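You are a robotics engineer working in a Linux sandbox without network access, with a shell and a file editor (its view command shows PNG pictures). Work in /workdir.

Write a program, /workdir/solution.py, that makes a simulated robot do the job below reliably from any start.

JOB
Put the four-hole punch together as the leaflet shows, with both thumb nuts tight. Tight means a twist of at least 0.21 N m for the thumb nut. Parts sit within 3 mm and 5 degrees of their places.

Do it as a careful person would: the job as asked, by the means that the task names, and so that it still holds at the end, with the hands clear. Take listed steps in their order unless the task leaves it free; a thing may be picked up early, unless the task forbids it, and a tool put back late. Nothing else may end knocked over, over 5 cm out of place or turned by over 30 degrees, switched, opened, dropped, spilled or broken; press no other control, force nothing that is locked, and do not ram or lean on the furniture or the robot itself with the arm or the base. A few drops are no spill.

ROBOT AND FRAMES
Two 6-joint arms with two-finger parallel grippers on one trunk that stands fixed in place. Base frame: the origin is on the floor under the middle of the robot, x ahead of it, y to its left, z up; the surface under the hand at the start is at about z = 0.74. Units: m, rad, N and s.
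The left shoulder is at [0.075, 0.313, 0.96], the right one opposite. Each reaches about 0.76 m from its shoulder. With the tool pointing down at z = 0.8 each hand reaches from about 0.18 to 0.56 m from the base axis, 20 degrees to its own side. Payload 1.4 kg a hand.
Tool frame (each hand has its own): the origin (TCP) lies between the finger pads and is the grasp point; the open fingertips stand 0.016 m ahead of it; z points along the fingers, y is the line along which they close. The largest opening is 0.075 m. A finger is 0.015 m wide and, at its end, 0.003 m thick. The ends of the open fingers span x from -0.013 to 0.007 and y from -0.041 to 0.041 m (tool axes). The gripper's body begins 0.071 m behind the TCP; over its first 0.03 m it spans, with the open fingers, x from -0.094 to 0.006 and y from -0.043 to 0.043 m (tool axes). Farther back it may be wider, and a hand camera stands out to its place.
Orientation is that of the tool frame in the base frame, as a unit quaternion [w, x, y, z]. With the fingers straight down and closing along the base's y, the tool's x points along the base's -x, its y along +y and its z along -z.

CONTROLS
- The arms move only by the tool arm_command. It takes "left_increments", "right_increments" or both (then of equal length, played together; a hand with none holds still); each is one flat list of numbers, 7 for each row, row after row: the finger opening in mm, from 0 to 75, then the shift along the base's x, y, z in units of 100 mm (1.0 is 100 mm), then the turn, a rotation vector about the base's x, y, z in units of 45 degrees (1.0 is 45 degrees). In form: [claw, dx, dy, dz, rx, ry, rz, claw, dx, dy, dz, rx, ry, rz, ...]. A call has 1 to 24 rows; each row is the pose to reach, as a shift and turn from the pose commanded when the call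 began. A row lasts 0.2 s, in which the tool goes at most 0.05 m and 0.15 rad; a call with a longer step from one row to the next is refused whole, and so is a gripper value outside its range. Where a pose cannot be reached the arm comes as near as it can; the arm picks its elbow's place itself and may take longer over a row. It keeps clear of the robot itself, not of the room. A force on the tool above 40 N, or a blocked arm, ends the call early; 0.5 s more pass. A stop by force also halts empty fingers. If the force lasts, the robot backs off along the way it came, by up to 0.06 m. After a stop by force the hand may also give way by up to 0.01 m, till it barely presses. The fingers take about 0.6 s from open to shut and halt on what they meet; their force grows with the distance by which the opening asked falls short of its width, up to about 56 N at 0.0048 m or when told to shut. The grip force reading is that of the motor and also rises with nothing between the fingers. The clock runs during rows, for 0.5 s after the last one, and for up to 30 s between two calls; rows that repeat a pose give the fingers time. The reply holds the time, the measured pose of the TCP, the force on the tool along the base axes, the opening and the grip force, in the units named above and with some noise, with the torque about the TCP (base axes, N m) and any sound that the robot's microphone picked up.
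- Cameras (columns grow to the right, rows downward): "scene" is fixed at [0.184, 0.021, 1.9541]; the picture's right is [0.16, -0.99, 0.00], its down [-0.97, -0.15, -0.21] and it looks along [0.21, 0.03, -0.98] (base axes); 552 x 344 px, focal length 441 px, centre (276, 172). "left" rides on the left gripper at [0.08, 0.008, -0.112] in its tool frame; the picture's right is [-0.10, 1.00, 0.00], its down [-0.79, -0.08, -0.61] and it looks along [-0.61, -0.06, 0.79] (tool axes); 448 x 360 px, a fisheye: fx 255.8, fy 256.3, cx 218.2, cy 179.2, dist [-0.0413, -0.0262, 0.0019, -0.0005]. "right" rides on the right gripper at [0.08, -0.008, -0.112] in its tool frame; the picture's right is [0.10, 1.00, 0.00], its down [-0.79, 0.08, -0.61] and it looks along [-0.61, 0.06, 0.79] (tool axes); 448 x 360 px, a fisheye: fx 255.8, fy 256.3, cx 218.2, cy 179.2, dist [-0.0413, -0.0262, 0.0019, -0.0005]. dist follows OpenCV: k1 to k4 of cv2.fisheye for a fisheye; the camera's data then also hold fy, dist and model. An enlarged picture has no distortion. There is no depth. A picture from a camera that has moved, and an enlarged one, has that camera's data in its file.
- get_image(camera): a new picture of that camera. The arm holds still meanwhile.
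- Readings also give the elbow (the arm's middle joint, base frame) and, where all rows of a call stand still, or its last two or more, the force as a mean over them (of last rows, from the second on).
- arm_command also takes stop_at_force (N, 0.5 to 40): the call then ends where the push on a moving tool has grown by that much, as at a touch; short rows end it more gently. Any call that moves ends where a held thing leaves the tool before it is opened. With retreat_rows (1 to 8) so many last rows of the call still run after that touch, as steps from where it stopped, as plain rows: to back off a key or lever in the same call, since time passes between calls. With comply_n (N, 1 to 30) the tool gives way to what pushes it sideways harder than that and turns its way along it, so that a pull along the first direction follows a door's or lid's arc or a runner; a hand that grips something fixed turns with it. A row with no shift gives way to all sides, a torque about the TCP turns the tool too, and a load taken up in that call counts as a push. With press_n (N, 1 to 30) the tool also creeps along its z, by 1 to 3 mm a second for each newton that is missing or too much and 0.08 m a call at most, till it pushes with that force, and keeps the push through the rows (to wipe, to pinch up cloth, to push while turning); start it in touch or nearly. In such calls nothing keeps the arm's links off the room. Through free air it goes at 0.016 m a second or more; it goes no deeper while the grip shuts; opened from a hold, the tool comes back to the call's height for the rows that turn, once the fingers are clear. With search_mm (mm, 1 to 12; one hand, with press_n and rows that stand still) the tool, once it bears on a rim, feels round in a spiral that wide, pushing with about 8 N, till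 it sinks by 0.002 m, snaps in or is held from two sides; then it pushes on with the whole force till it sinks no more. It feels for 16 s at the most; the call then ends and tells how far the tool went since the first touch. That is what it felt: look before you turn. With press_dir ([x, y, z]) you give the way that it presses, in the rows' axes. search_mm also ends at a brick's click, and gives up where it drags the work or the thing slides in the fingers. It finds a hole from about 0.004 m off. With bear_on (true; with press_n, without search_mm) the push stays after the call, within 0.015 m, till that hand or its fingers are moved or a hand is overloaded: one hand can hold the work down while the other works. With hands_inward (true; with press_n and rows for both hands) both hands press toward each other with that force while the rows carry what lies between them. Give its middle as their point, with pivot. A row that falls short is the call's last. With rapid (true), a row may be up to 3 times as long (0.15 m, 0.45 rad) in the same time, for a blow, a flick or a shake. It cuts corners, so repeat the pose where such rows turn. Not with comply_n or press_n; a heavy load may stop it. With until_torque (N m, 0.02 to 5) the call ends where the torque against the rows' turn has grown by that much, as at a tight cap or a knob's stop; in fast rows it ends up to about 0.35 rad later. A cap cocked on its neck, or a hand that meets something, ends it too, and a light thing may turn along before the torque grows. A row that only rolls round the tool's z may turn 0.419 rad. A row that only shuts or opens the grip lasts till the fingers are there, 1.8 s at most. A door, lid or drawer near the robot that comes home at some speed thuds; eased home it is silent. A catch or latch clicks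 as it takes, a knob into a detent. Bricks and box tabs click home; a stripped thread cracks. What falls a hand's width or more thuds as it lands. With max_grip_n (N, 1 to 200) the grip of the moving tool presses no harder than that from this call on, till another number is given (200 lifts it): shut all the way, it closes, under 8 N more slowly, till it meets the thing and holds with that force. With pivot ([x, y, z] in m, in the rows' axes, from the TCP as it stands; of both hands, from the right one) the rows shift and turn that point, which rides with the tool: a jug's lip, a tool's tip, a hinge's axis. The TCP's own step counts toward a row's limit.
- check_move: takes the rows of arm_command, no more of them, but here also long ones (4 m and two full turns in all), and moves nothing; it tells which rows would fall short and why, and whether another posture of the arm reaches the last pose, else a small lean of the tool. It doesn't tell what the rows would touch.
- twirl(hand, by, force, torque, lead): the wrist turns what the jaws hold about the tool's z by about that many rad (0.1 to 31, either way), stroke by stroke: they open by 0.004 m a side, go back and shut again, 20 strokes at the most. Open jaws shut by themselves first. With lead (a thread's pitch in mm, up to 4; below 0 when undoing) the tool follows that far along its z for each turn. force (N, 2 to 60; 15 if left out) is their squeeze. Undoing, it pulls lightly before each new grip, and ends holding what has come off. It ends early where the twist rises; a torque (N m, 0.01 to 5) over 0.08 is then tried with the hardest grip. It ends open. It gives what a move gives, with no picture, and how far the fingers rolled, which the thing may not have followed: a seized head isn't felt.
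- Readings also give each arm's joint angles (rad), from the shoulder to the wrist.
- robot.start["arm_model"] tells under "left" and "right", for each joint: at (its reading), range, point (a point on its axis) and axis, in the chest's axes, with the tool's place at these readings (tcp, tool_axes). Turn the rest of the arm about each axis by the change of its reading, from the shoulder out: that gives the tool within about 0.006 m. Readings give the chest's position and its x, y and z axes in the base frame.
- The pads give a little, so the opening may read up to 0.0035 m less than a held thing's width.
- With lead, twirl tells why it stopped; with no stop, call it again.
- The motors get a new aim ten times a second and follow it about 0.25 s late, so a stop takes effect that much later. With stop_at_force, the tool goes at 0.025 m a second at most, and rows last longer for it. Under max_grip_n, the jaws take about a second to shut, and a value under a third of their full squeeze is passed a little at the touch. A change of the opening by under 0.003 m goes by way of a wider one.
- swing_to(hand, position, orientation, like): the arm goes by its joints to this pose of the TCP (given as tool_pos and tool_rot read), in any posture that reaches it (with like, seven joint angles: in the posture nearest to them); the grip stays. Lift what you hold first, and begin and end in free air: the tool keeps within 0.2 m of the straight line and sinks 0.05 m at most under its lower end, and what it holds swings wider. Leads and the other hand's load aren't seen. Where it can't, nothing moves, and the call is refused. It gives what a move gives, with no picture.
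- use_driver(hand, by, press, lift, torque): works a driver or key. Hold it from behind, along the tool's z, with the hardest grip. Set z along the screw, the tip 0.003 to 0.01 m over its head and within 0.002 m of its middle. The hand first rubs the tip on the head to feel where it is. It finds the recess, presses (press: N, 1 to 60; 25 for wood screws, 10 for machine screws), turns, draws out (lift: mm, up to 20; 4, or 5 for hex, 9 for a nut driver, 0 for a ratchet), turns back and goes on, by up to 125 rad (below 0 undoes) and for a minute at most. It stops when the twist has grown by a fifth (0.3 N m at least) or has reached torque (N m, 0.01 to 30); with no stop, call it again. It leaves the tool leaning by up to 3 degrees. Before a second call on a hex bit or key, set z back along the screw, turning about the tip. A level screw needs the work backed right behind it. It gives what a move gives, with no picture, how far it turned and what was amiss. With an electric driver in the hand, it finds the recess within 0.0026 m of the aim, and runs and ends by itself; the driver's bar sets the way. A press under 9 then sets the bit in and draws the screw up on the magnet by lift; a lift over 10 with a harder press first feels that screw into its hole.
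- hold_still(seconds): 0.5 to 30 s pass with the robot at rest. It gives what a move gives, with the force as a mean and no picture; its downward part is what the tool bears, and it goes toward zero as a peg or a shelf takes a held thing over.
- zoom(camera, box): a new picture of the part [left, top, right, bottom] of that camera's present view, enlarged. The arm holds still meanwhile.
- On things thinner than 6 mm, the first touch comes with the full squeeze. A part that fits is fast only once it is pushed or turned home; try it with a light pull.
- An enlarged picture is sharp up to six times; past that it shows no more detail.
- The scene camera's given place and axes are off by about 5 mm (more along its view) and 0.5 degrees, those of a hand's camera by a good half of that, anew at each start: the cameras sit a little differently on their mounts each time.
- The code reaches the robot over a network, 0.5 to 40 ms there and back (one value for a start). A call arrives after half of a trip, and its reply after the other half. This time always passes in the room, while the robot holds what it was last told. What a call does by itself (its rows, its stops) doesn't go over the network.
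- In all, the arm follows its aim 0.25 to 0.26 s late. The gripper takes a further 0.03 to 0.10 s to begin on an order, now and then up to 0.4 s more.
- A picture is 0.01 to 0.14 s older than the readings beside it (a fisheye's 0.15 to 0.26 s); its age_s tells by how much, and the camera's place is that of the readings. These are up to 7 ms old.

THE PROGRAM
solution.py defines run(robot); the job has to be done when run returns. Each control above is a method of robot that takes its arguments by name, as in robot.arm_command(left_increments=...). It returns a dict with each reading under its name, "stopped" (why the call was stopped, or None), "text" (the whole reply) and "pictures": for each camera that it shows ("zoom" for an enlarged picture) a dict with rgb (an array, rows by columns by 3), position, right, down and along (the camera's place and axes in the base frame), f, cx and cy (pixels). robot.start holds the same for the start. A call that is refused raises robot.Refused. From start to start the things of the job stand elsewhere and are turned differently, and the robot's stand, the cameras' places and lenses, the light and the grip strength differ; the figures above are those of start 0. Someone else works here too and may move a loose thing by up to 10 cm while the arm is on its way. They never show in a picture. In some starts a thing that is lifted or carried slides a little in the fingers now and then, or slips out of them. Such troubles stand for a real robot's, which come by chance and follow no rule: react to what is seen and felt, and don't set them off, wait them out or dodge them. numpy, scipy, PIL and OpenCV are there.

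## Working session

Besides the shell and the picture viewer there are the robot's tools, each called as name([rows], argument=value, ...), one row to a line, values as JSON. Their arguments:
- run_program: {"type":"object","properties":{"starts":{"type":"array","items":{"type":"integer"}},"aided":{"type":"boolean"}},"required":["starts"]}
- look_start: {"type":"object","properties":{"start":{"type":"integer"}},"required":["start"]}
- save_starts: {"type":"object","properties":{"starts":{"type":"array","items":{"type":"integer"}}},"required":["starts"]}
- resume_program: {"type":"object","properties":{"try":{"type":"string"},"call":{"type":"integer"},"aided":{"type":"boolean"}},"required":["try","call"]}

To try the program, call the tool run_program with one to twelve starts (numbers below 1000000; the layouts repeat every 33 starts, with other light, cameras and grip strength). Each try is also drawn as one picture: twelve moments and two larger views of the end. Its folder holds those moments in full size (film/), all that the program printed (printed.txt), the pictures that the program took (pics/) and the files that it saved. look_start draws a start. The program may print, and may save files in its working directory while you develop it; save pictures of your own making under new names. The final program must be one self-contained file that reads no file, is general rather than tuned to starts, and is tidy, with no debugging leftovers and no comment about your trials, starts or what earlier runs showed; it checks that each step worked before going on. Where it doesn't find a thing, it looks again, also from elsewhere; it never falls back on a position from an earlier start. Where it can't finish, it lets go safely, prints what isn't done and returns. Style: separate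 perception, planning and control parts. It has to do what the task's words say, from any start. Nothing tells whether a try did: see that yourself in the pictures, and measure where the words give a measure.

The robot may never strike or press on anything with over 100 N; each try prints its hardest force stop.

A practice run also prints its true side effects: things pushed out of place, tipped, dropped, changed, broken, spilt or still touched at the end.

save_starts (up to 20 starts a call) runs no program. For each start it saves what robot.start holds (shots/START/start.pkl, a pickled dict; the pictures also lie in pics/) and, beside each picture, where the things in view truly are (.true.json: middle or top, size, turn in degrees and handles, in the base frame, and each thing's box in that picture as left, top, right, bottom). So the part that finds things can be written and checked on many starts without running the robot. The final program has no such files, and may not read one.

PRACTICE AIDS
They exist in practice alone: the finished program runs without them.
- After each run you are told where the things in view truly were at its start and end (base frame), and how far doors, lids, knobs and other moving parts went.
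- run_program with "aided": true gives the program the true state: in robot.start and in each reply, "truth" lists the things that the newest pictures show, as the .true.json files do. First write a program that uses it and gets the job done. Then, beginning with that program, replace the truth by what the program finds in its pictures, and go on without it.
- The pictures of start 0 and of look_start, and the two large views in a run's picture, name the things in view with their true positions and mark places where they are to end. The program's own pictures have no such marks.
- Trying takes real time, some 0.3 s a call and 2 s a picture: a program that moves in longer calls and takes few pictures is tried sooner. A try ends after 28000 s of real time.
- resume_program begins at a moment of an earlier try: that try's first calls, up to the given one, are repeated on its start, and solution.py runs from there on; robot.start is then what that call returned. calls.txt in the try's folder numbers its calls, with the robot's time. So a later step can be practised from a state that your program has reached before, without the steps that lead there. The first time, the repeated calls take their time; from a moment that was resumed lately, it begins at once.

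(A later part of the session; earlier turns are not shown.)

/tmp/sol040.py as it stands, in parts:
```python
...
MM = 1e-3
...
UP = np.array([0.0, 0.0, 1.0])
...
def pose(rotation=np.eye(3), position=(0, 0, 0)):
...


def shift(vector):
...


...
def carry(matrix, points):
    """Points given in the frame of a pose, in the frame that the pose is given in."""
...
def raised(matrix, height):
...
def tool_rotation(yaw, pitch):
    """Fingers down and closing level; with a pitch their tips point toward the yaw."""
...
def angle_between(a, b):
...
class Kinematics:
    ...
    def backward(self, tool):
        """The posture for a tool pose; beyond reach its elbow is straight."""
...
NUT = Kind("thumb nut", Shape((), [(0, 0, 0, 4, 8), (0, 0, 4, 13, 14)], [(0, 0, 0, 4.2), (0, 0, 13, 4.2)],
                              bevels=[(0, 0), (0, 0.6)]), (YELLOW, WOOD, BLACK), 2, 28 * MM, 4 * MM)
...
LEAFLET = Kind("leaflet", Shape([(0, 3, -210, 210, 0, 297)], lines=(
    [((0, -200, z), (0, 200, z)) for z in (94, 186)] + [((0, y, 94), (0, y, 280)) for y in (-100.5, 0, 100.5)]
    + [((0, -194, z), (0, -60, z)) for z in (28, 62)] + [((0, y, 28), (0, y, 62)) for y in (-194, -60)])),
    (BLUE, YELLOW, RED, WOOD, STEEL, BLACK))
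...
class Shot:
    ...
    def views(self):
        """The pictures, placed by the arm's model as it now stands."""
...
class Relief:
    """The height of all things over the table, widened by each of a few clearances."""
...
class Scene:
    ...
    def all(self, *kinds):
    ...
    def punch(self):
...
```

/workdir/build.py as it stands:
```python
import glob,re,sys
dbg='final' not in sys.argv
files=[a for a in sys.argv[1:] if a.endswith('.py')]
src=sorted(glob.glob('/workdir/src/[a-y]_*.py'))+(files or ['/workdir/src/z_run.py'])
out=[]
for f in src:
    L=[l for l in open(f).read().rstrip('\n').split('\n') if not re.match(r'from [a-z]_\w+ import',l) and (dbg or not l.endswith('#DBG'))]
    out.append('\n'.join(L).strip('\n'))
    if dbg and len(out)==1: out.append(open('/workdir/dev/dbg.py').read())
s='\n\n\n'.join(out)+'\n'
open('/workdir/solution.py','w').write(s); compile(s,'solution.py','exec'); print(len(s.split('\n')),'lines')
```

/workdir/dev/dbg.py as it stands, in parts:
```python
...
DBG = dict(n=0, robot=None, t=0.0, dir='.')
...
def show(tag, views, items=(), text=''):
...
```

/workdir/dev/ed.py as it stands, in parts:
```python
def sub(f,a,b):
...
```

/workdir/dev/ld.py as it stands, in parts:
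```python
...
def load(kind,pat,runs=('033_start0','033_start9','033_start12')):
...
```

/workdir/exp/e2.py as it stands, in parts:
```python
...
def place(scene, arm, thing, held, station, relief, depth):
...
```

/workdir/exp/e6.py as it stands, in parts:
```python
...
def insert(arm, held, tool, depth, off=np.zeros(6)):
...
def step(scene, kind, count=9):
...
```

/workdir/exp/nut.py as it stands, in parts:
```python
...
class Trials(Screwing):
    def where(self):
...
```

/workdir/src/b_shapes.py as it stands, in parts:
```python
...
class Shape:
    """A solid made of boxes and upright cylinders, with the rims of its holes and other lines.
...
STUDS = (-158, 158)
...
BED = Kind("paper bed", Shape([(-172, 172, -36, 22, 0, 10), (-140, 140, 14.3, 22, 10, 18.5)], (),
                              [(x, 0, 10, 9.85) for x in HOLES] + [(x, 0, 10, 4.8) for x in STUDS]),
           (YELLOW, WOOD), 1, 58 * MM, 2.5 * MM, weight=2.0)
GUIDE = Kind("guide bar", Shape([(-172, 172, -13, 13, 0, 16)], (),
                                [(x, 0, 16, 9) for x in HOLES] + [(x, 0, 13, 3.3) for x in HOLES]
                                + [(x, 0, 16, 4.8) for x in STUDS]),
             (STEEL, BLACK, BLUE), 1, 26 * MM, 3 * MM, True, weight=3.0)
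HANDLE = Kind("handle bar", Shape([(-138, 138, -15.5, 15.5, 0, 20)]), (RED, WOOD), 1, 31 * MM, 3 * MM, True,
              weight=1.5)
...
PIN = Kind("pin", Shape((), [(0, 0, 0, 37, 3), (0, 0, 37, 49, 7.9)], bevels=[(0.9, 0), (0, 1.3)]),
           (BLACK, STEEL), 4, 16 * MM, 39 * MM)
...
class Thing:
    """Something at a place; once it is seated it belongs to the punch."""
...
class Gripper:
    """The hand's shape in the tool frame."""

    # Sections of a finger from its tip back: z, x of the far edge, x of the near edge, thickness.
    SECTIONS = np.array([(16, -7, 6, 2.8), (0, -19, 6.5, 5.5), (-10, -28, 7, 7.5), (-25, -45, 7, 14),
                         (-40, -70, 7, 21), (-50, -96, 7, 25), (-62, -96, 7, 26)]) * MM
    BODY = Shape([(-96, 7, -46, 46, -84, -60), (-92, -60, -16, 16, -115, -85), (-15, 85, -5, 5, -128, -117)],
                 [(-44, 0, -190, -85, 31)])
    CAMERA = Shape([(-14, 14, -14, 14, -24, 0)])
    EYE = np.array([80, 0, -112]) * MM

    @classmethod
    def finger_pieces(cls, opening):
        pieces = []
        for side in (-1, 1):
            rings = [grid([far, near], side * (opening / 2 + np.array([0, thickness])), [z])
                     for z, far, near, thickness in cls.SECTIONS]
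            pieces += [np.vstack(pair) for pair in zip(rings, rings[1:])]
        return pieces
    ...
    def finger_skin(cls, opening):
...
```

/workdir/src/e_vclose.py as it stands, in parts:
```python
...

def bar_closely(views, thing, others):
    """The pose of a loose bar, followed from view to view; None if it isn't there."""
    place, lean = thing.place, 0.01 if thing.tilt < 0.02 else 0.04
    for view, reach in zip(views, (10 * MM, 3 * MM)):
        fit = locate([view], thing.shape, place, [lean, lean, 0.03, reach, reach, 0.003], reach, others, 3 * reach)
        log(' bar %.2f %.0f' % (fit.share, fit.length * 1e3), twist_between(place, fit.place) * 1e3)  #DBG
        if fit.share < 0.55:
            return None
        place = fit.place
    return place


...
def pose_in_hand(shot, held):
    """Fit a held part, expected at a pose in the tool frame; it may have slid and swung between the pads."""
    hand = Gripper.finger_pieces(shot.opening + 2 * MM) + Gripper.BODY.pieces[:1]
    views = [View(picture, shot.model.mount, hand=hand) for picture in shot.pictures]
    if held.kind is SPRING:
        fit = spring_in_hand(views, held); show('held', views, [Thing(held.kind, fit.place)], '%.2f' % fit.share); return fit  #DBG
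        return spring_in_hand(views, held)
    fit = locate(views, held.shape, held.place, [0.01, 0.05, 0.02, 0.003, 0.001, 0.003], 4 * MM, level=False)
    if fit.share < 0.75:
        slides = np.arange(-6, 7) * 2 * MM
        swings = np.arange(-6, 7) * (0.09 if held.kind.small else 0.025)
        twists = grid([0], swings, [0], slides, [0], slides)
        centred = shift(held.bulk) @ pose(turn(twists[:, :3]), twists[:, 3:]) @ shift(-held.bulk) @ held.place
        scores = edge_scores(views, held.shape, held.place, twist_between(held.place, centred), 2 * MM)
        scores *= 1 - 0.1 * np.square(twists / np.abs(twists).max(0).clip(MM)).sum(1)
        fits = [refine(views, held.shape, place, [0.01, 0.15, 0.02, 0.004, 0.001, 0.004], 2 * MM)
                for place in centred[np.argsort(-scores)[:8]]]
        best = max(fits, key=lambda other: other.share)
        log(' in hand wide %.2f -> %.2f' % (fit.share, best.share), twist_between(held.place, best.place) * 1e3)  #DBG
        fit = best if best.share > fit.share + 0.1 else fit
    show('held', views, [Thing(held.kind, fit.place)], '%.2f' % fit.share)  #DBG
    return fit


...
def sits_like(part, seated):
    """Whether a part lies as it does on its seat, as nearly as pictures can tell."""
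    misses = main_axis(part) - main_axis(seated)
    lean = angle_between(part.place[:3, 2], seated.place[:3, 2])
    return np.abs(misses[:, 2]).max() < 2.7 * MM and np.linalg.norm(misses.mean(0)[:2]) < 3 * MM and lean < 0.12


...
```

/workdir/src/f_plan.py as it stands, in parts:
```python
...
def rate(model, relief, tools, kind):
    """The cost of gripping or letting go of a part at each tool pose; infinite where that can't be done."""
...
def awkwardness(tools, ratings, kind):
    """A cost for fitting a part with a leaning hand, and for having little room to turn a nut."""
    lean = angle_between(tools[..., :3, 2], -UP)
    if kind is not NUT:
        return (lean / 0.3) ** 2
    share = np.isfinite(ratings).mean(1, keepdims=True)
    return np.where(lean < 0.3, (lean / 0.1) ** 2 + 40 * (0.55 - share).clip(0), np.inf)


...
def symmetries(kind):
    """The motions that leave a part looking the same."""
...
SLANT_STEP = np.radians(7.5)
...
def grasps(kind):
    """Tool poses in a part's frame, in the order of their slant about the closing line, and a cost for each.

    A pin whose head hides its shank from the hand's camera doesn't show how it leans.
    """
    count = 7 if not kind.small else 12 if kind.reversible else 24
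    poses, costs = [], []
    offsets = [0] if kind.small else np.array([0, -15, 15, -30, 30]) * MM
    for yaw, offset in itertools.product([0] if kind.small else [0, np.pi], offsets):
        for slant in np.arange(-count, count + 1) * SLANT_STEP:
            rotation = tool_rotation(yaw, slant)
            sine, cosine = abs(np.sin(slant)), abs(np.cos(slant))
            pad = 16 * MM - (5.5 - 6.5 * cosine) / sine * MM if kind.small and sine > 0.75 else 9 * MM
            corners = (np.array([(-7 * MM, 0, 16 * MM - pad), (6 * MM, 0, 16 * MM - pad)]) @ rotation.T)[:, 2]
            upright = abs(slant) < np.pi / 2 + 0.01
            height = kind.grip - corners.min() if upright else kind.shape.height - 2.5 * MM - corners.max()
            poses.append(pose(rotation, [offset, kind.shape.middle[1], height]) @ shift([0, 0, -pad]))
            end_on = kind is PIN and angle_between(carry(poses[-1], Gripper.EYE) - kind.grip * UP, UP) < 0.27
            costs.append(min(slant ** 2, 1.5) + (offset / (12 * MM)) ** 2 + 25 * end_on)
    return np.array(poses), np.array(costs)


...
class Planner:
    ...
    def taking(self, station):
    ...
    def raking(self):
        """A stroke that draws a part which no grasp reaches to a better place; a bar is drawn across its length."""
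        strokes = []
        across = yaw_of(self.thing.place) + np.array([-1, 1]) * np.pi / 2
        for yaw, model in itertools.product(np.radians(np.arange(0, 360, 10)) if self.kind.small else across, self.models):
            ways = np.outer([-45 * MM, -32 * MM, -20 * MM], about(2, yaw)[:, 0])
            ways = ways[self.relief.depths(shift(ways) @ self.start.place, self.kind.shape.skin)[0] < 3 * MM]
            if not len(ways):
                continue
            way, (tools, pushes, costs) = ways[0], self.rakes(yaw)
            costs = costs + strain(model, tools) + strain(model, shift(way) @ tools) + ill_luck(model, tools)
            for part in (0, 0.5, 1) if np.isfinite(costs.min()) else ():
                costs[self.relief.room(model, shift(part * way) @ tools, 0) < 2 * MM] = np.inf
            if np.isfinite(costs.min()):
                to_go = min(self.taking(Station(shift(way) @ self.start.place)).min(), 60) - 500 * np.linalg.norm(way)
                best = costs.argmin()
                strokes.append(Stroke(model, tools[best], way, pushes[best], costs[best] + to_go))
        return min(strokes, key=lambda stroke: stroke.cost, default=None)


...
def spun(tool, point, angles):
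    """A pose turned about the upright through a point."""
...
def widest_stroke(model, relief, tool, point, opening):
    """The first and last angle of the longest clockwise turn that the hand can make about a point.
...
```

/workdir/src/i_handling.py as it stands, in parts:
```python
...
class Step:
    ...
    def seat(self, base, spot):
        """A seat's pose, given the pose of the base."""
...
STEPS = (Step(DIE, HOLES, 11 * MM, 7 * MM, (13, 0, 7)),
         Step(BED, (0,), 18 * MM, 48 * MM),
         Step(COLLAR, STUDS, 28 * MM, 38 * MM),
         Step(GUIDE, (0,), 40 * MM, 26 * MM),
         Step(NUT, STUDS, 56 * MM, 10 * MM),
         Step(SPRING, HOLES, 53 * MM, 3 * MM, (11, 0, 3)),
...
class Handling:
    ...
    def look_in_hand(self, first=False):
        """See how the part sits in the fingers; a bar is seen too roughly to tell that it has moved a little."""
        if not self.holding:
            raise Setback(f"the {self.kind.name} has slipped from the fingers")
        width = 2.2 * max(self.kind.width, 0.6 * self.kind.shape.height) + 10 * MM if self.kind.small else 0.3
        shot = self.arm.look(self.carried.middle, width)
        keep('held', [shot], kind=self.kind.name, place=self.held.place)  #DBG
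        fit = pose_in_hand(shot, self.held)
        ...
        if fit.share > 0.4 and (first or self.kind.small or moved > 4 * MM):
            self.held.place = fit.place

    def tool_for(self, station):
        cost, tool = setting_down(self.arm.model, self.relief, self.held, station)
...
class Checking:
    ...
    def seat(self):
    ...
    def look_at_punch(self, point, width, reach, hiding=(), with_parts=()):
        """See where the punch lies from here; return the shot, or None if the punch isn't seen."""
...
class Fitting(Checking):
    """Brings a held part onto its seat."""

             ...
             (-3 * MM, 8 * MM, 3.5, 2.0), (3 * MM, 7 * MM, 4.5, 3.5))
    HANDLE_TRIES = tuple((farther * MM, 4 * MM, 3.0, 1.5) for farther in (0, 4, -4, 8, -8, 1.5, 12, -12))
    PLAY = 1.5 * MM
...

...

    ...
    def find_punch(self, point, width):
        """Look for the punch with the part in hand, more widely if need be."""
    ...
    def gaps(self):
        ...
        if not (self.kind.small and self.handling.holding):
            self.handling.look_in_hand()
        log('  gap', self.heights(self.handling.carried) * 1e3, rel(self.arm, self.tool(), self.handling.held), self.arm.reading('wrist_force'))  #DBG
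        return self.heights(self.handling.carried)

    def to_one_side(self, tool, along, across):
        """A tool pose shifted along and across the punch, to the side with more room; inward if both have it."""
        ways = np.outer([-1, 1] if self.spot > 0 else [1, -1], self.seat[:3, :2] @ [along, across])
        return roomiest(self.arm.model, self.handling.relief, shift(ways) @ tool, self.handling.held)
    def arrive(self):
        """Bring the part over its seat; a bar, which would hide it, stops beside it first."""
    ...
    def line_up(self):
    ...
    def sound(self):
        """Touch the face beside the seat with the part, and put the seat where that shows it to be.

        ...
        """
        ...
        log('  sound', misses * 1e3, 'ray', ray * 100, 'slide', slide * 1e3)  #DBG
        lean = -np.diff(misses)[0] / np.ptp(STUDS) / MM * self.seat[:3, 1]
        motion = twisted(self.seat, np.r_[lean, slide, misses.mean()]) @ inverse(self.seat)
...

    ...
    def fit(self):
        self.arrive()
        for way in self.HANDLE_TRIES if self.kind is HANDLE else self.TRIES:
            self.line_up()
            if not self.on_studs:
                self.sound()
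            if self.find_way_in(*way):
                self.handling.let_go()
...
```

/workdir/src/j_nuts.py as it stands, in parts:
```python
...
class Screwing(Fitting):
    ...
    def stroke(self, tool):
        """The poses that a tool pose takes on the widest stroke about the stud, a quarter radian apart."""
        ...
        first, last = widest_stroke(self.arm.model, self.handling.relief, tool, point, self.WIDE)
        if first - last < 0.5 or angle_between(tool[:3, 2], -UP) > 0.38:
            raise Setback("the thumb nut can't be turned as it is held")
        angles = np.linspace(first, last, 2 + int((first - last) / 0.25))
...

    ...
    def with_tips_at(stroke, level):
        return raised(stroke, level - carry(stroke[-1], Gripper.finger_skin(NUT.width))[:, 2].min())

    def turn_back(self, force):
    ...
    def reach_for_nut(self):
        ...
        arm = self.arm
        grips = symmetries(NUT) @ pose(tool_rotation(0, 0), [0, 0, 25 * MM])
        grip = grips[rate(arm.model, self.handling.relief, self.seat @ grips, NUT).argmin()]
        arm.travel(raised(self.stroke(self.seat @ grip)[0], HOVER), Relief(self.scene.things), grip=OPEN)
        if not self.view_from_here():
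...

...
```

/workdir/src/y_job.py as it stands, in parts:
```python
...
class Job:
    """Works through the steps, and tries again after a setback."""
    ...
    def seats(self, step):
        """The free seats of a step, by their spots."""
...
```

```bash
cd /workdir && cat > /tmp/e1.py <<'EOF'
import sys; sys.path.insert(0,'/workdir/dev')
from ed import *
# bars: line-up, re-arrive, lean clip
sub('i_handling.py','''        self.handling.look_in_hand()
        point = self.seat[:3, 3] + self.step.depth * UP
        if self.kind.small:
            self.find_punch(point, 0.16)
        elif self.kind is not BED:
            self.look_at_punch(point, 0.3, 2 * MM, [self.handling.carried])
''','''        """See how the part is held and where its seat is; a bar hides too much for more than a small correction."""
        self.handling.look_in_hand()
        point, before = self.seat[:3, 3] + self.step.depth * UP, self.punch.place
        if self.kind.small:
            self.find_punch(point, 0.16)
        elif self.kind is GUIDE:
            self.look_at_punch(point, 0.3, 2 * MM, [self.handling.carried])
            if np.linalg.norm((self.punch.place - before)[:3, 3]) > 3 * MM:
                self.punch.place = before
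''')
sub('i_handling.py','''        self.arrive()
        for way in self.HANDLE_TRIES if self.kind is HANDLE else self.TRIES:
            self.line_up()
            if not self.on_studs:
                self.sound()
''','''        for attempt, way in enumerate(self.HANDLE_TRIES if self.kind is HANDLE else self.TRIES):
            afresh = attempt == 0 if self.kind.small else attempt % 3 == 0
            if afresh:
                self.arrive()
            self.line_up()
            if not self.on_studs and (afresh or self.kind.small):
                self.sound()
''')
sub('i_handling.py','(0, 4, -4, 8, -8, 1.5, 12, -12)','(-1.5, 2.5, -5.5, 6.5, -9.5, 0, 11, -14, -3)')
sub('i_handling.py','lean = -np.diff(misses)[0] / np.ptp(STUDS) / MM * self.seat[:3, 1]','lean = np.clip(-np.diff(misses)[0] / np.ptp(STUDS) / MM, -0.015, 0.015) * self.seat[:3, 1]')
sub('e_vclose.py','''def bar_closely(views, thing, others):''','''def without_false_slide(thing, place, eye):
    """Put right a pose that was fitted along a bar: without holes to go by, it seems to have slid away a little."""
    away = place[:3, 0] * np.sign(place[:3, 0] @ (place[:3, 3] - eye))
    slide = (place - thing.place)[:3, 3] @ away
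    return shift(-slide * away) @ place if thing.kind is HANDLE and 0 < slide < 12 * MM else place


def bar_closely(views, thing, others):''')
sub('e_vclose.py','''        place = fit.place
    return place
''','''        place = fit.place
    return without_false_slide(thing, place, views[-1].eye)
''')
sub('e_vclose.py','''    show('held', views, [Thing(held.kind, fit.place)], '%.2f' % fit.share)  #DBG
    return fit
''','''    show('held', views, [Thing(held.kind, fit.place)], '%.2f' % fit.share)  #DBG
    return replace(fit, place=without_false_slide(held, fit.place, views[0].eye))
''')
sub('e_vclose.py','''    return np.abs(misses[:, 2]).max() < 2.7 * MM and np.linalg.norm(misses.mean(0)[:2]) < 3 * MM and lean < 0.12
''','''    high, aside = (4 * MM, 5 * MM) if part.kind in (BED, GUIDE) else (2.7 * MM, 3 * MM)
    return np.abs(misses[:, 2]).max() < high and np.linalg.norm(misses.mean(0)[:2]) < aside and lean < 0.12
''')
# camera and slants
sub('b_shapes.py','CAMERA = Shape([(-14, 14, -14, 14, -24, 0)])','CAMERA = Shape([(-14, 14, -24, 14, -24, 0)])')
sub('f_plan.py','''    A pin whose head hides its shank from the hand's camera doesn't show how it leans.
    """
    count = 7 if not kind.small else 12 if kind.reversible else 24
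''','''    One slant is the steepest at which the camera clears the table beside a low part.
    A pin whose head hides its shank from the hand's camera doesn't show how it leans.
    """
    count = 7 if not kind.small else 12 if kind.reversible else 24
    steps = np.arange(-count, count + 1)
    slants = np.where((np.abs(steps) == 7) & (kind is not PIN), np.radians(48.5) * np.sign(steps), steps * SLANT_STEP)
''')
sub('f_plan.py','for slant in np.arange(-count, count + 1) * SLANT_STEP:','for slant in slants:')
EOF
python3 /tmp/e1.py && python3 build.py && cat dev/plan.py && grep -h "PICK thumb" runs/04[012]_start*/log.txt | awk '{print $(NF-3), $(NF)}' | sort | uniq -c
```

```text
3400 lines
import sys; sys.path.insert(0,'/workdir/dev'); import lib, close, glob
from sol import *
DBG['dir']='/tmp/w'
for run in sys.argv[1:]:
    scene=close.load(run); job=Job(scene); out=[]; n=0; t0=time.process_time()
    while job.open_steps() and n<45:
        n+=1; step=job.open_steps()[0]
        goals={s:Station(seat,final=True) for s,seat in job.seats(step).items()}
        try: move,thing=job.choose(step,list(goals.values()))
        except Missing:
            out.append('!!NO %s %s'%(step.kind.name,[tuple((t.middle[:2]*1e3).round()) for t in scene.all(step.kind) if not t.seated]))
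            for t in [t for t in scene.all(step.kind) if not t.seated]: scene.things.remove(t)
            for seat in job.seats(step).values(): scene.things.append(Thing(step.kind,seat,True))
            continue
        m=move.model; s='%s%s%.0f'%(step.kind.name[:3],'L' if m is scene.arms[0].model else 'R',move.cost)
        if isinstance(move,Stroke): thing.place=shift(move.way)@thing.place; s='RAKE'+s+'p%.0f y%.2f %s'%(np.degrees(angle_between(move.tool[:3,2],-UP)),move.tool[2,1],((move.tool[:3,3]+.016*move.tool[:3,2]+move.way-thing.middle)*1e3).round())
        else:
            held=Thing(thing.kind,inverse(move.tool)@thing.place); relief=Relief(scene.besides(thing))
            c,tool=setting_down(m,relief,held,move.station)
            if move.station.final:
                thing.place,thing.seated=move.station.place,True
                s+='/e%.2f,%.2f'%(m.posture(tool)[2],m.kinematics.backward(tool)[2]) if m.outstretched(tool) else ''
                s+='/p%.0f'%np.degrees(a) if (a:=angle_between(tool[:3,2],-UP))>0.3 else ''
                if step.kind is NUT: a,b=widest_stroke(m,relief,tool,thing.place[:3,3],44*MM); s+='/%.0f°'%np.degrees(a-b)
            else: thing.place=move.station.place; s='('+s+')'
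        out.append(s)
    print(run,'%.0fs'%(time.process_time()-t0),' '.join(out),flush=True)
     47 0 final
      9 0 rake
      2 1 final
      2 10 rake
      2 15 final
      2 15 rake
      4 15 relay
      1 20 rake
      2 23 relay
      1 3 final
      3 30 relay
      1 34 final
      1 35 final
      2 38 relay
      1 4 final
      1 5 rake
      1 52 relay
      2 53 relay
      1 8 final
      1 8 relay
```

```bash
cd /workdir && cat > /tmp/n1.py <<'EOF'
import sys; sys.path.insert(0,'/workdir/dev'); import lib, close, glob
from sol import *
DBG['dir']='/tmp/w'
for run in sys.argv[1:]:
    scene=close.load(run); job=Job(scene)
    for step in STEPS[:4]:
        for t in scene.all(step.kind): scene.things.remove(t)
        for seat in job.seats(step).values(): scene.things.append(Thing(step.kind,seat,True))
    step=STEPS[4]; relief=Relief(scene.things)
    print(run,'leaflet',scene.all(LEAFLET)[0].place[:3,3]*1e3, 'nuts',[t.middle*1e3 for t in scene.all(NUT)])
    for spot,seat in job.seats(step).items():
        for arm in scene.arms:
            m=arm.model; out=[]
            for g in grasps(NUT)[0][24:32]:
                tool=seat@g
                a,b=widest_stroke(m,relief,tool,seat[:3,3],44*MM)
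                r=rate(m,relief,seat@symmetries(NUT)@g,NUT)
                T=spun(tool,seat[:3,3],np.linspace(a,b,9))
                out.append('%.0f:%.0f°/sh%.2f/c%.1f/e%.2f'%(np.degrees(angle_between(tool[:3,2],-UP)),np.degrees(a-b),np.isfinite(r).mean(),r.min(),m.kinematics.backward(T)[:,2].min()))
            print('  ',(seat[:2,3]*1e3).round(),arm.side,' '.join(out))
EOF
OMP_NUM_THREADS=1 python3 /tmp/n1.py 042_start22; grep -h "PICK thumb" runs/04[012]_start*/log.txt /dev/null | grep -v "pitch [0-4] " | grep final; grep -l "PICK thumb.*pitch \(8\|15\) .*final" runs/04[012]_start*/log.txt
```

```text
042_start22 leaflet [682.5 -64.5 740. ] nuts [array([ 634.1, -389. ,  746. ]), array([ 441.4, -391.8,  751.2])]
   [ 326. -162.] left 0:5°/sh0.00/cinf/e0.41 8:0°/sh0.00/cinf/e0.00 15:35°/sh0.00/cinf/e0.45 23:130°/sh0.30/c0.6/e0.49 30:110°/sh0.30/c0.4/e0.55 38:110°/sh0.30/c0.3/e0.50 45:110°/sh0.30/c0.2/e0.55 49:110°/sh0.30/c0.2/e0.56
   [ 326. -162.] right 0:240°/sh0.70/c0.2/e1.71 8:235°/sh0.67/c0.2/e1.86 15:225°/sh0.63/c0.2/e1.87 23:215°/sh0.63/c0.2/e1.82 30:110°/sh0.47/c0.2/e1.78 38:100°/sh0.43/c0.2/e1.76 45:95°/sh0.33/c0.2/e1.76 49:90°/sh0.33/c0.3/e1.79
   [569.  41.] left 0:0°/sh0.00/cinf/e0.00 8:0°/sh0.00/cinf/e0.00 15:0°/sh0.00/cinf/e0.00 23:0°/sh0.00/cinf/e0.00 30:90°/sh0.20/c0.7/e0.48 38:115°/sh0.33/c0.4/e0.49 45:125°/sh0.33/c0.3/e0.51 49:130°/sh0.33/c0.2/e0.41
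   [569.  41.] right 0:0°/sh0.00/cinf/e0.00 8:0°/sh0.00/cinf/e0.00 15:0°/sh0.00/cinf/e0.00 23:0°/sh0.00/cinf/e0.00 30:25°/sh0.00/cinf/e0.05 38:80°/sh0.20/c0.6/e0.26 45:100°/sh0.27/c0.3/e0.33 49:110°/sh0.33/c0.3/e0.19
  321   30  234 PICK thumb nut right [ 349.2 -417.7  750.1] tilt 35 cost 2.0 pitch 35 elbow 1.52 final
  285   18  224 PICK thumb nut right [ 438.8 -449.9  746.8] tilt 0 cost 10.5 pitch 15 elbow 1.49 final
  333   27  238 PICK thumb nut right [ 362.9 -449.6  749.9] tilt 34 cost 2.8 pitch 34 elbow 2.25 final
  733   30  461 PICK thumb nut right [ 526.1 -359.3  747. ] tilt 0 cost 12.2 pitch 15 elbow 1.21 final
  668   21  414 PICK thumb nut right [ 580.3 -432.6  748.7] tilt 0 cost 4.0 pitch 8 elbow 0.73 final
runs/041_start7/log.txt
runs/042_start23/log.txt
runs/042_start31/log.txt
```

```bash
cd /workdir && cat > /tmp/e2.py <<'EOF'
import sys; sys.path.insert(0,'/workdir/dev')
from ed import *
sub('f_plan.py','''    return np.where(lean < 0.3, (lean / 0.1) ** 2 + 40 * (0.55 - share).clip(0), np.inf)
''','''    return np.where(lean < 0.7, (lean / 0.1) ** 2 + 30 * (lean > 0.3) + 40 * (0.55 - share).clip(0), np.inf)
''')
sub('j_nuts.py','''        if first - last < 0.5 or angle_between(tool[:3, 2], -UP) > 0.38:
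''','''        if first - last < 0.5 or angle_between(tool[:3, 2], -UP) > 0.75:
''')
sub('j_nuts.py','''        return raised(stroke, level - carry(stroke[-1], Gripper.finger_skin(NUT.width))[:, 2].min())
''','''        return raised(stroke, level - carry(stroke[-1], Gripper.TIP)[2])
''')
sub('b_shapes.py','''    EYE = np.array([80, 0, -112]) * MM
''','''    EYE, TIP = np.array([(80, 0, -112), (0, 0, 16)]) * MM
''')
sub('j_nuts.py','''        grips = symmetries(NUT) @ pose(tool_rotation(0, 0), [0, 0, 25 * MM])
        grip = grips[rate(arm.model, self.handling.relief, self.seat @ grips, NUT).argmin()]
''','''        grips = symmetries(NUT)[:, None] @ grasps(NUT)[0]
        ratings = rate(arm.model, self.handling.relief, self.seat @ grips, NUT)[None]
        grip = grips.reshape(-1, 4, 4)[(ratings + awkwardness(self.seat @ grips, ratings, NUT)).argmin()]
''')
sub('f_plan.py','''        strokes = []
        across = yaw_of''','''        if self.taking(self.start).min() < 5:
            return None
        strokes = []
        across = yaw_of''')
EOF
python3 /tmp/e2.py && python3 build.py && ls -d runs/*/dbg/ck_survey.pkl | sed 's/runs.//; s/.dbg.*//' | tr '\n' ' '; cat dev/close.py | head -20
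(OMP_NUM_THREADS=1 python3 dev/plan.py 042_start2{0,1,2,3,4,5} > /tmp/p1.txt 2>&1 &  OMP_NUM_THREADS=1 python3 dev/plan.py 042_start2{6,7,8,9} 042_start3{0,1} > /tmp/p2.txt 2>&1; wait); cat /tmp/p1.txt /tmp/p2.txt
```

```text
3403 lines
019_start7 021_start0 021_start16 021_start18 021_start2 029_start1 029_start11 029_start12 029_start14 029_start2 029_start3 029_start4 029_start5 029_start6 029_start7 029_start8 029_start9 030_start0 030_start1 030_start11 030_start12 030_start16 030_start18 030_start2 030_start3 030_start5 030_start7 030_start8 030_start9 033_start0 033_start12 033_start5 033_start9 034_start0 034_start5 041_start1 041_start11 041_start14 041_start16 041_start17 041_start18 041_start19 041_start2 041_start50 041_start7 041_start83 041_start9 042_start20 042_start21 042_start22 042_start23 042_start24 042_start25 042_start26 042_start27 042_start28 042_start29 042_start30 042_start31 import sys; sys.path.insert(0,'/workdir/dev'); import lib
from sol import *
class R: pass
def load(run,tag='survey'):
    D=pickle.load(open('/workdir/runs/%s/dbg/ck_%s.pkl'%(run,tag),'rb')); r=R(); r.start=D['start']; r.Refused=Exception
    return begin(r,(run,tag))[1]
if __name__=='__main__':
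    s=int(sys.argv[1]); run='021_start%d'%s; scene=load(run); C=pickle.load(open('/workdir/runs/%s/dbg/close.pkl'%run,'rb'))
    for side,i,post,op,pics,truth,tool in C:
        arm=[a for a in scene.arms if a.side==side][0]; t=scene.things[i]; DBG['robot'].truth=truth
        if not t.kind.small: continue
        V=Shot(arm.model,post,op,pics).views(); I=Inspection(V,scene.besides(t))
        b=carry(t.place,[0,0,t.shape.cylinders[-1,2:4].mean()])
        g=I.identify(b,[t.kind])
        n=show('c',V,[g.thing] if g else [],'%s p%.0f'%(t.kind.name,np.degrees(np.arccos(-tool[2,2]))))
        print(s,n,t.kind.name,'tilt %.0f'%np.degrees(t.tilt),' | '.join('t%.0f %.0f c%.2f e%.2f' % (np.degrees(g.thing.tilt), g.evidence, g.colour, g.edges) for g in I.ranking[:3]), (g.thing.middle-t.middle)*1e3 if g else None)
042_start20 5s dieL1 dieL3/p23 dieL4/p30 (dieL28) dieR1 papL3 colL2 colL8/p38 guiR2 thuR1/235° (thuR7) thuL1/240° sprL1 sprL2 sprL3/p23 sprL6/p30 pinR1 pinR2 pinR3/p23 pinR6/p38 hanR3/p23
042_start21 5s dieL1 dieL2 dieR4/p30 dieL9/p45 papL3/p23 colR2 colL3 guiR1 thuR1/235° (thuR7) thuL1/235° sprL2 sprL3 sprL4/p30 sprL8/p38 pinR1 pinR1 pinR2 pinR4/p30 RAKEhanR8p35 y-0.54 [29. 11.  4.] (hanR28) hanR2
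042_start22 7s dieL3/p23 dieL3/p23 dieL4 dieL5/p30 (papL7) papR1 colL4/p23 colL6/p30 guiR1 thuR1/240° (thuR79) thuL73/p30/90° sprL3/p23 sprL4/p23 sprL4 sprL5/p30 pinR1 pinR1 pinR2 pinR5/p30 hanR1
042_start23 8s dieL1 dieL2 dieL3/p23 dieL4/p30 (papL15) (papL10) papL1 colL2 colL6/p30 guiL3/p23 (thuR6) thuL1/215° thuR12/200° sprL2 sprL2 sprL10/p49 sprL16/p60 pinR2 pinR3/p23 pinR3/p23 pinR4/p30 hanL9/p45
042_start24 8s dieL1 dieL3 dieL5/p30 (dieL13) dieR1 papL4/p23 colL3 RAKEcolL-18p0 y0.00 [ 1. -0.  4.] (colL8) colR2 guiR2 thuR1/235° (thuR7) thuL1/235° sprL2 sprL3/p23 sprL5/p30 sprL9/p45 pinR2 (pinR29) pinR11/p53 !!NO pin [] hanR3
042_start25 3s dieR1 dieL2 dieL3 dieL5/p30 papL4/e0.64,0.69/p23 colL3 colL11/e0.61,0.68/p45 guiR3 thuR1/235° thuL2/235° sprL2 sprL3/p23 sprL5/p30 sprL10/p45 pinR2 pinR5/p30 pinR6/p38 pinR7/p38 hanR3/p23
042_start26 3s dieL1 dieL1 !!NO die [] papL1 colL2 colL4/p23 guiR2 thuR1/235° (thuR7) thuL1/240° sprL1 sprL1 sprL1 sprL2 pinR1 pinR2 pinL3/p23 pinR6/p38 hanR2
042_start27 4s dieL1 dieL2 dieL4/p23 dieL5/p30 papL1 colL2 colL10/p45 guiR2 thuR1/235° (thuR7) thuL1/235° sprL1 sprL1 sprL2 sprL3/p23 pinR1 pinR4/p30 pinL4/p30 !!NO pin [] hanR3
042_start28 7s dieR2 dieL3/p23 dieL6/p30 (dieL11) dieR1 (papL7) papR1 colR2 colL5 guiR6/p23 thuR1/235° (thuR16) thuL11/205° sprR1 sprL3/p23 sprL6/p30 sprL9/p45 pinR1 pinR4/p30 pinR12/p53 !!NO pin [] hanR3
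042_start29 4s dieL1 dieL2 dieL2 dieL3/p23 papL1 colL2 colL4/p23 guiR5/p30 thuR1/235° (thuR6) thuL1/235° sprL1 sprL2 sprL2 sprL3/p23 pinR2 pinR3/p23 pinR6/p38 pinR11/p53 hanR6/p38
042_start30 9s dieR1 dieL1 dieL5/p30 (dieL19) (dieL10) dieR1 papL4/p23 colL5/p30 (colL8) colR2 guiR2 thuR1/235° (thuR8) thuL1/235° sprL2 sprL3/p23 sprL8/p38 sprR10/p49 pinR1 pinR2 pinR4/p23 pinR6/p38 hanR2
042_start31 3s dieL1 dieL1 dieL1 dieL3/p23 papL1 colL2 colL5/p23 guiR3/p23 thuL1/240° thuR4/240° sprL1 sprL3/p23 sprL4/p30 sprL4/p30 pinR1 pinR2 pinL4/p30 pinR5/p30 hanR4/p23
```

```bash
cd /workdir && (OMP_NUM_THREADS=1 python3 dev/plan.py 041_start{1,2,7,9,11,14,16,17,18,19} > /tmp/p1.txt 2>&1 &  OMP_NUM_THREADS=1 python3 dev/plan.py 034_start0 030_start3 029_start4 034_start5 029_start6 030_start8 033_start12 041_start50 041_start83 > /tmp/p2.txt 2>&1; wait); cat /tmp/p1.txt /tmp/p2.txt | sed 's/ \(die\|spr\|pin\|col\)[LR][1-6]\(\/p[0-9]*\)\?\b//g'; cat dev/blobnear.py; ls runs/042_start2{4,6,7,8}/dbg/{search,survey,around}* runs/042_start30/dbg/search* 2>/dev/null | tr '\n' ' '; grep -n "def checkpoint" -A14 dev/dbg.py
```

```text
041_start1 7s dieL11/e0.58,0.61/p49 (papL6) papR1 guiR1 (thuR7) thuR1/235° (thuR19) thuR13/60° !!NO spring [(np.float64(178.0), np.float64(232.0))] hanR1
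041_start2 6s (dieL11) (papL8) papR1 colL10/p45 guiR2 thuR1/240° (thuR7) thuL1/235° sprL7/p38 pinR8/p45 hanR2
041_start7 5s papL2 guiR11/e0.60,0.73/p38 thuR11/215° (thuR7) thuL1/235° pinR11/p53 pinR15/p60 hanR12/p45
041_start9 4s dieL7/p38 papL4/p23 colL11/p45 guiR2 thuR1/235° (thuR8) thuL1/235° pinR7/p38 hanR3
041_start11 9s (papL7) papR1 guiR1 (thuR7) thuR1/240° RAKEthuR-11p45 y0.66 [ 1. -7.  8.] (thuR18) thuL10/210° sprL10/p45 RAKEsprL-12p50 y0.77 [ 22. -12.   6.] (sprL8) pinR14/p60 hanR2
041_start14 4s papL1 guiR6/p30 thuR1/240° (thuR6) thuL1/235° sprL7/p30 hanR2
041_start16 7s dieL7/p38 (dieL16) (papR7) papR1/e0.64,0.78 !!NO collar [] guiR1 thuR1/235° thuR14/90° pinR9/p45 hanR2
041_start17 5s papL1 colL10/p45 RAKEcolL-4p55 y-0.77 [3. 5. 8.] (colL11) guiR1 thuR1/240° (thuR7) thuL1/240° !!NO pin [] hanR2
041_start18 7s dieR8/p45 papL6/p30 colL7/p38 (colL9) guiR1 thuR1/235° (thuR9) thuL3/230° (sprL18) (sprL10) pinR7/p38 hanR2
041_start19 4s RAKEdieL-14p45 y-0.71 [24.  8.  1.] dieL8/p45 !!NO die [] papL3 colL8/p38 guiR5/p30 thuR1/235° RAKEthuR-5p55 y0.77 [ 3. -5.  8.] (thuR10) thuL2/235° hanR6/p38
034_start0 13s papL2 (colL12) guiR5/p30 thuL1/240° thuR3/235° pinR11/p53 (pinR46) pinR11/p53 (pinR48) pinR11/p53 hanR7/p38
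030_start3 4s (papL7) papL1 guiR2 thuR1/235° (thuR6) thuL1/240° hanR2
029_start4 4s dieL9/p45 papR1 colR8/p38 guiR2 thuR2/235° (thuR8) thuL1/235° sprL9/p45 hanR2
034_start5 4s dieL7/p38 dieL8/p45 papL1 guiR3/p23 thuR1/235° (thuR7) thuL1/235° pinR9/p45 hanR5/p30
029_start6 4s RAKEpapR-17p20 y0.34 [ 6. 39. -0.] papL2/e0.63,0.67/p23 guiR2 thuR1/235° (thuR7) thuL1/235° pinR7/p38 hanR6/p23
030_start8 9s (papL13) papR8/e0.53,0.63/p30 (colL9) guiR11/e0.58,0.65/p38 (thuR9) thuL3/225° thuR13/200° RAKEsprL-9p55 y-0.82 [27.  4.  6.] (sprL10) pinR8/p45 pinR11/p53 (hanR14) hanL8/p38
033_start12 3s papL2 colL8/p38 guiR2 thuR1/235° (thuR7) thuL1/240° hanR3/p23
041_start50 5s papL1 colL10/p45 RAKEcolL-4p55 y-0.77 [3. 5. 8.] (colL11) guiR1 thuR1/240° (thuR7) thuL1/240° !!NO pin [] hanR2
041_start83 6s papL1 colL10/p45 RAKEcolL-3p58 y-0.79 [3. 5. 8.] (colL11) guiR1 thuR1/240° (thuR7) thuL1/240° hanR2
import sys,re
run,x,y=sys.argv[1],float(sys.argv[2]),float(sys.argv[3])
for l in open('/workdir/runs/%s/log.txt'%run):
    m=re.search(r'blob \S+ \[\s*(\S+)\s+(\S+)',l)
    if m and abs(float(m[1])-x)<28 and abs(float(m[2])-y)<28: print(l[11:150].rstrip())
runs/042_start24/dbg/around0055.pkl runs/042_start24/dbg/search0141.pkl runs/042_start24/dbg/search0142.pkl runs/042_start24/dbg/search0150.pkl runs/042_start24/dbg/search0151.pkl runs/042_start24/dbg/search0152.pkl runs/042_start24/dbg/search0153.pkl runs/042_start24/dbg/search0154.pkl runs/042_start24/dbg/search0155.pkl runs/042_start24/dbg/search0156.pkl runs/042_start24/dbg/search0157.pkl runs/042_start26/dbg/around0018.pkl runs/042_start26/dbg/around0020.pkl runs/042_start26/dbg/around0023.pkl runs/042_start26/dbg/around0034.pkl runs/042_start26/dbg/search0016.pkl runs/042_start26/dbg/search0021.pkl runs/042_start26/dbg/search0031.pkl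 runs/042_start26/dbg/search0032.pkl runs/042_start26/dbg/search0035.pkl runs/042_start26/dbg/search0036.pkl runs/042_start26/dbg/search0037.pkl runs/042_start27/dbg/search0141.pkl runs/042_start27/dbg/search0142.pkl runs/042_start28/dbg/around0031.pkl runs/042_start28/dbg/around0036.pkl runs/042_start28/dbg/around0038.pkl runs/042_start28/dbg/around0040.pkl runs/042_start28/dbg/around0043.pkl runs/042_start28/dbg/around0046.pkl runs/042_start28/dbg/around0049.pkl runs/042_start28/dbg/around0051.pkl runs/042_start28/dbg/around0054.pkl runs/042_start28/dbg/search0026.pkl runs/042_start28/dbg/search0028.pkl runs/042_start28/dbg/search0029.pkl runs/042_start28/dbg/search0032.pkl runs/042_start28/dbg/search0033.pkl runs/042_start28/dbg/search0034.pkl runs/042_start28/dbg/search0041.pkl runs/042_start28/dbg/search0044.pkl runs/042_start28/dbg/search0047.pkl runs/042_start28/dbg/search0052.pkl runs/042_start28/dbg/search0055.pkl 45:def checkpoint(tag, scene, **extra):
46-    n = DBG['calls']; log('CHECKPOINT', tag, 'call', n)
47-    dump('ck_%s' % tag, dict(call=n, extra=extra, start=DBG['start'], bare=np.packbits(scene.bare), things=[(t.kind.name, t.place, t.seated) for t in scene.things],
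48-         arms=[(a.model.errors, a.model.mount, a.model.table, a.aim, a.grip, a.goal, a.burden, a.trim, {k: v for k, v in a.reply.items() if k != 'pictures'}) for a in scene.arms]))
49-def begin(robot, resume=None):
50-    robot = DBG['robot'] = Spy(robot); DBG['start'] = robot.start
51-    if not resume: return robot, Scene([Arm(robot, s) for s in ('left', 'right')])
52-    D = pickle.load(open('/workdir/runs/%s/dbg/ck_%s.pkl' % resume, 'rb')); now = robot.start; DBG['start'] = robot.start = D['start']; DBG['calls'] = D['call']
53-    scene = Scene([Arm(robot, s) for s in ('left', 'right')])
54-    for a, d in zip(scene.arms, D['arms']):
55-        a.model.errors, a.model.mount, a.model.table, a.aim, a.grip = d[:5]; a.reply = d[-1]; a.goal = a.model.true(a.aim)
56-        if len(d) > 6: a.goal, a.burden, a.trim = d[5:8]
57-    scene.things = [Thing(KINDS()[n], p, s) for n, p, s in D['things']]; scene.bare = np.unpackbits(D['bare']).reshape(Chart(.002).shape) > 0
58-    DBG['extra'] = D.get('extra')
59-    return robot, scene
```

```bash
cd /workdir && sed 's/^DBG\[.dir.\]=.*/&; Gripper.CAMERA=Shape([(-14,14,-14,14,-24,0)])/' dev/plan.py > /tmp/plan_old.py && OMP_NUM_THREADS=1 python3 /tmp/plan_old.py 041_start1 041_start16 041_start11 034_start0 | sed 's/ \(die\|spr\|pin\|col\)[LR][1-6]\(\/p[0-9]*\)\?\b//g' & cd /workdir; OMP_NUM_THREADS=1 python3 /tmp/n1.py 041_start1 041_start16; wait; grep "thing spring" runs/041_start1/log.txt runs/030_start1/log.txt; grep -h "nut turned\|PICK thumb" runs/041_start{1,16}/log.txt | cut -c1-130; ls shots/1/pics | head
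```

```text
041_start1 leaflet [ 627.7 -102.7  740. ] nuts [array([ 526. , -668.3,  749.8]), array([ 358.7, -584.4,  752.4])]
   [ 483. -264.] left 0:0°/sh0.00/cinf/e0.00 8:0°/sh0.00/cinf/e0.00 15:0°/sh0.00/cinf/e0.00 23:0°/sh0.00/cinf/e0.00 30:0°/sh0.00/cinf/e0.00 38:0°/sh0.00/cinf/e0.00 45:0°/sh0.00/cinf/e0.00 49:0°/sh0.00/cinf/e0.00
   [ 483. -264.] right 0:235°/sh0.70/c0.4/e0.96 8:235°/sh0.67/c0.3/e1.19 15:225°/sh0.63/c0.3/e1.20 23:215°/sh0.63/c0.2/e1.13 30:205°/sh0.60/c0.2/e1.08 38:195°/sh0.57/c0.2/e1.05 45:185°/sh0.57/c0.2/e1.06 49:185°/sh0.53/c0.2/e1.02
   [214. -99.] left 0:60°/sh0.20/c0.4/e1.03 8:50°/sh0.17/c0.4/e1.20 15:30°/sh0.13/c0.4/e1.23 23:0°/sh0.00/cinf/e1.11 30:0°/sh0.00/cinf/e1.06 38:20°/sh0.10/c4.5/e1.04 45:25°/sh0.10/c2.5/e1.05 49:25°/sh0.10/c2.4/e1.01
   [214. -99.] right 0:60°/sh0.23/c0.2/e1.94 8:50°/sh0.17/c0.2/e2.07 15:35°/sh0.13/c0.8/e2.15 23:20°/sh0.07/c12.9/e2.24 30:0°/sh0.00/cinf/e2.03 38:0°/sh0.00/cinf/e1.98 45:0°/sh0.00/cinf/e1.92 49:0°/sh0.00/cinf/e1.89
041_start16 leaflet [ 645.4 -277.   740. ] nuts [array([ 379.5, -418.9,  746.5]), array([ 397.2, -718.7,  746.6])]
   [ 531. -252.] left 0:0°/sh0.00/cinf/e0.00 8:0°/sh0.00/cinf/e0.00 15:0°/sh0.00/cinf/e0.00 23:0°/sh0.00/cinf/e0.00 30:0°/sh0.00/cinf/e0.00 38:0°/sh0.00/cinf/e0.00 45:0°/sh0.00/cinf/e0.00 49:0°/sh0.00/cinf/e0.00
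   [ 531. -252.] right 0:230°/sh0.57/c0.6/e0.39 8:230°/sh0.67/c0.5/e0.80 15:220°/sh0.63/c0.3/e0.81 23:210°/sh0.60/c0.3/e0.70 30:205°/sh0.57/c0.2/e0.62 38:195°/sh0.53/c0.2/e0.59 45:185°/sh0.53/c0.2/e0.60 49:180°/sh0.50/c0.2/e0.53
   [ 220. -196.] left 0:10°/sh0.03/c23.2/e0.56 8:0°/sh0.00/cinf/e0.39 15:5°/sh0.00/cinf/e0.59 23:25°/sh0.07/c7.4/e0.56 30:5°/sh0.00/cinf/e0.64 38:15°/sh0.07/c13.1/e0.70 45:25°/sh0.13/c3.2/e0.75 49:35°/sh0.13/c1.8/e0.77
   [ 220. -196.] right 0:85°/sh0.27/c0.2/e2.20 8:65°/sh0.20/c0.2/e2.31 15:25°/sh0.10/c0.3/e2.40 23:20°/sh0.07/c2.9/e2.49 30:0°/sh0.00/cinf/e2.10 38:0°/sh0.00/cinf/e2.00 45:0°/sh0.00/cinf/e1.90 49:0°/sh0.00/cinf/e1.85
041_start1 7s dieL11/e0.58,0.61/p49 (papL6) papR1 guiR1 (thuR7) thuR1/235° (thuR19) thuR13/60° !!NO spring [(np.float64(178.0), np.float64(232.0))] hanR1
041_start16 8s dieL7/p38 (dieL16) (papR7) papR1/e0.64,0.78 !!NO collar [] guiR1 thuR1/235° thuR14/90° pinR9/p45 hanR2
041_start11 9s (papL7) papR1 guiR1 (thuR7) thuR1/240° RAKEthuR-12p45 y-0.66 [5. 5. 8.] (thuR17) thuL10/210° sprL10/p45 RAKEsprL-12p50 y0.77 [ 22. -12.   6.] (sprL7) pinR14/p60 hanR2
034_start0 13s papL2 colL11/p45 guiR5/p30 thuL1/240° thuR3/235° pinR11/p53 (pinR36) pinR11/p53 (pinR48) pinR11/p53 hanR7/p38
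runs/041_start1/log.txt:   66   18  108 thing spring [178.2 231.8 752.3] yaw 0 tilt 0
runs/041_start1/log.txt:   66   18  108 thing spring [535.5 143.8 752.4] yaw -0 tilt 0
runs/041_start1/log.txt:   66   18  108 thing spring [355.  148.5 755.8] yaw 0 tilt 0
runs/041_start1/log.txt:   66   18  108 thing spring [640.7 322.1 752.3] yaw 0 tilt 0
runs/030_start1/log.txt:   67   40  108 thing spring [178.  230.4 752. ] yaw 0 tilt 0
runs/030_start1/log.txt:   67   40  108 thing spring [535.3 142.7 752.9] yaw -0 tilt 0
runs/030_start1/log.txt:   67   40  108 thing spring [355.1 149.  755.2] yaw 0 tilt 0
runs/030_start1/log.txt:   67   40  108 thing spring [640.8 321.3 752.1] yaw -0 tilt 0
  342   24  244 PICK thumb nut right [ 358.7 -584.4  752.4] tilt 42 cost 7.0 pitch 15 elbow 1.01 relay
  370   24  260 PICK thumb nut right [ 358.  -304.   746.5] tilt 0 cost 1.0 pitch 0 elbow 1.83 final
  415   48  305 PICK thumb nut right [ 379.5 -418.9  746.5] tilt 0 cost 1.4 pitch 0 elbow 1.63 final
000_left.json
000_left.png
000_left.true.json
000_right.json
000_right.png
000_right.true.json
000_scene.json
000_scene.png
000_scene.true.json
```

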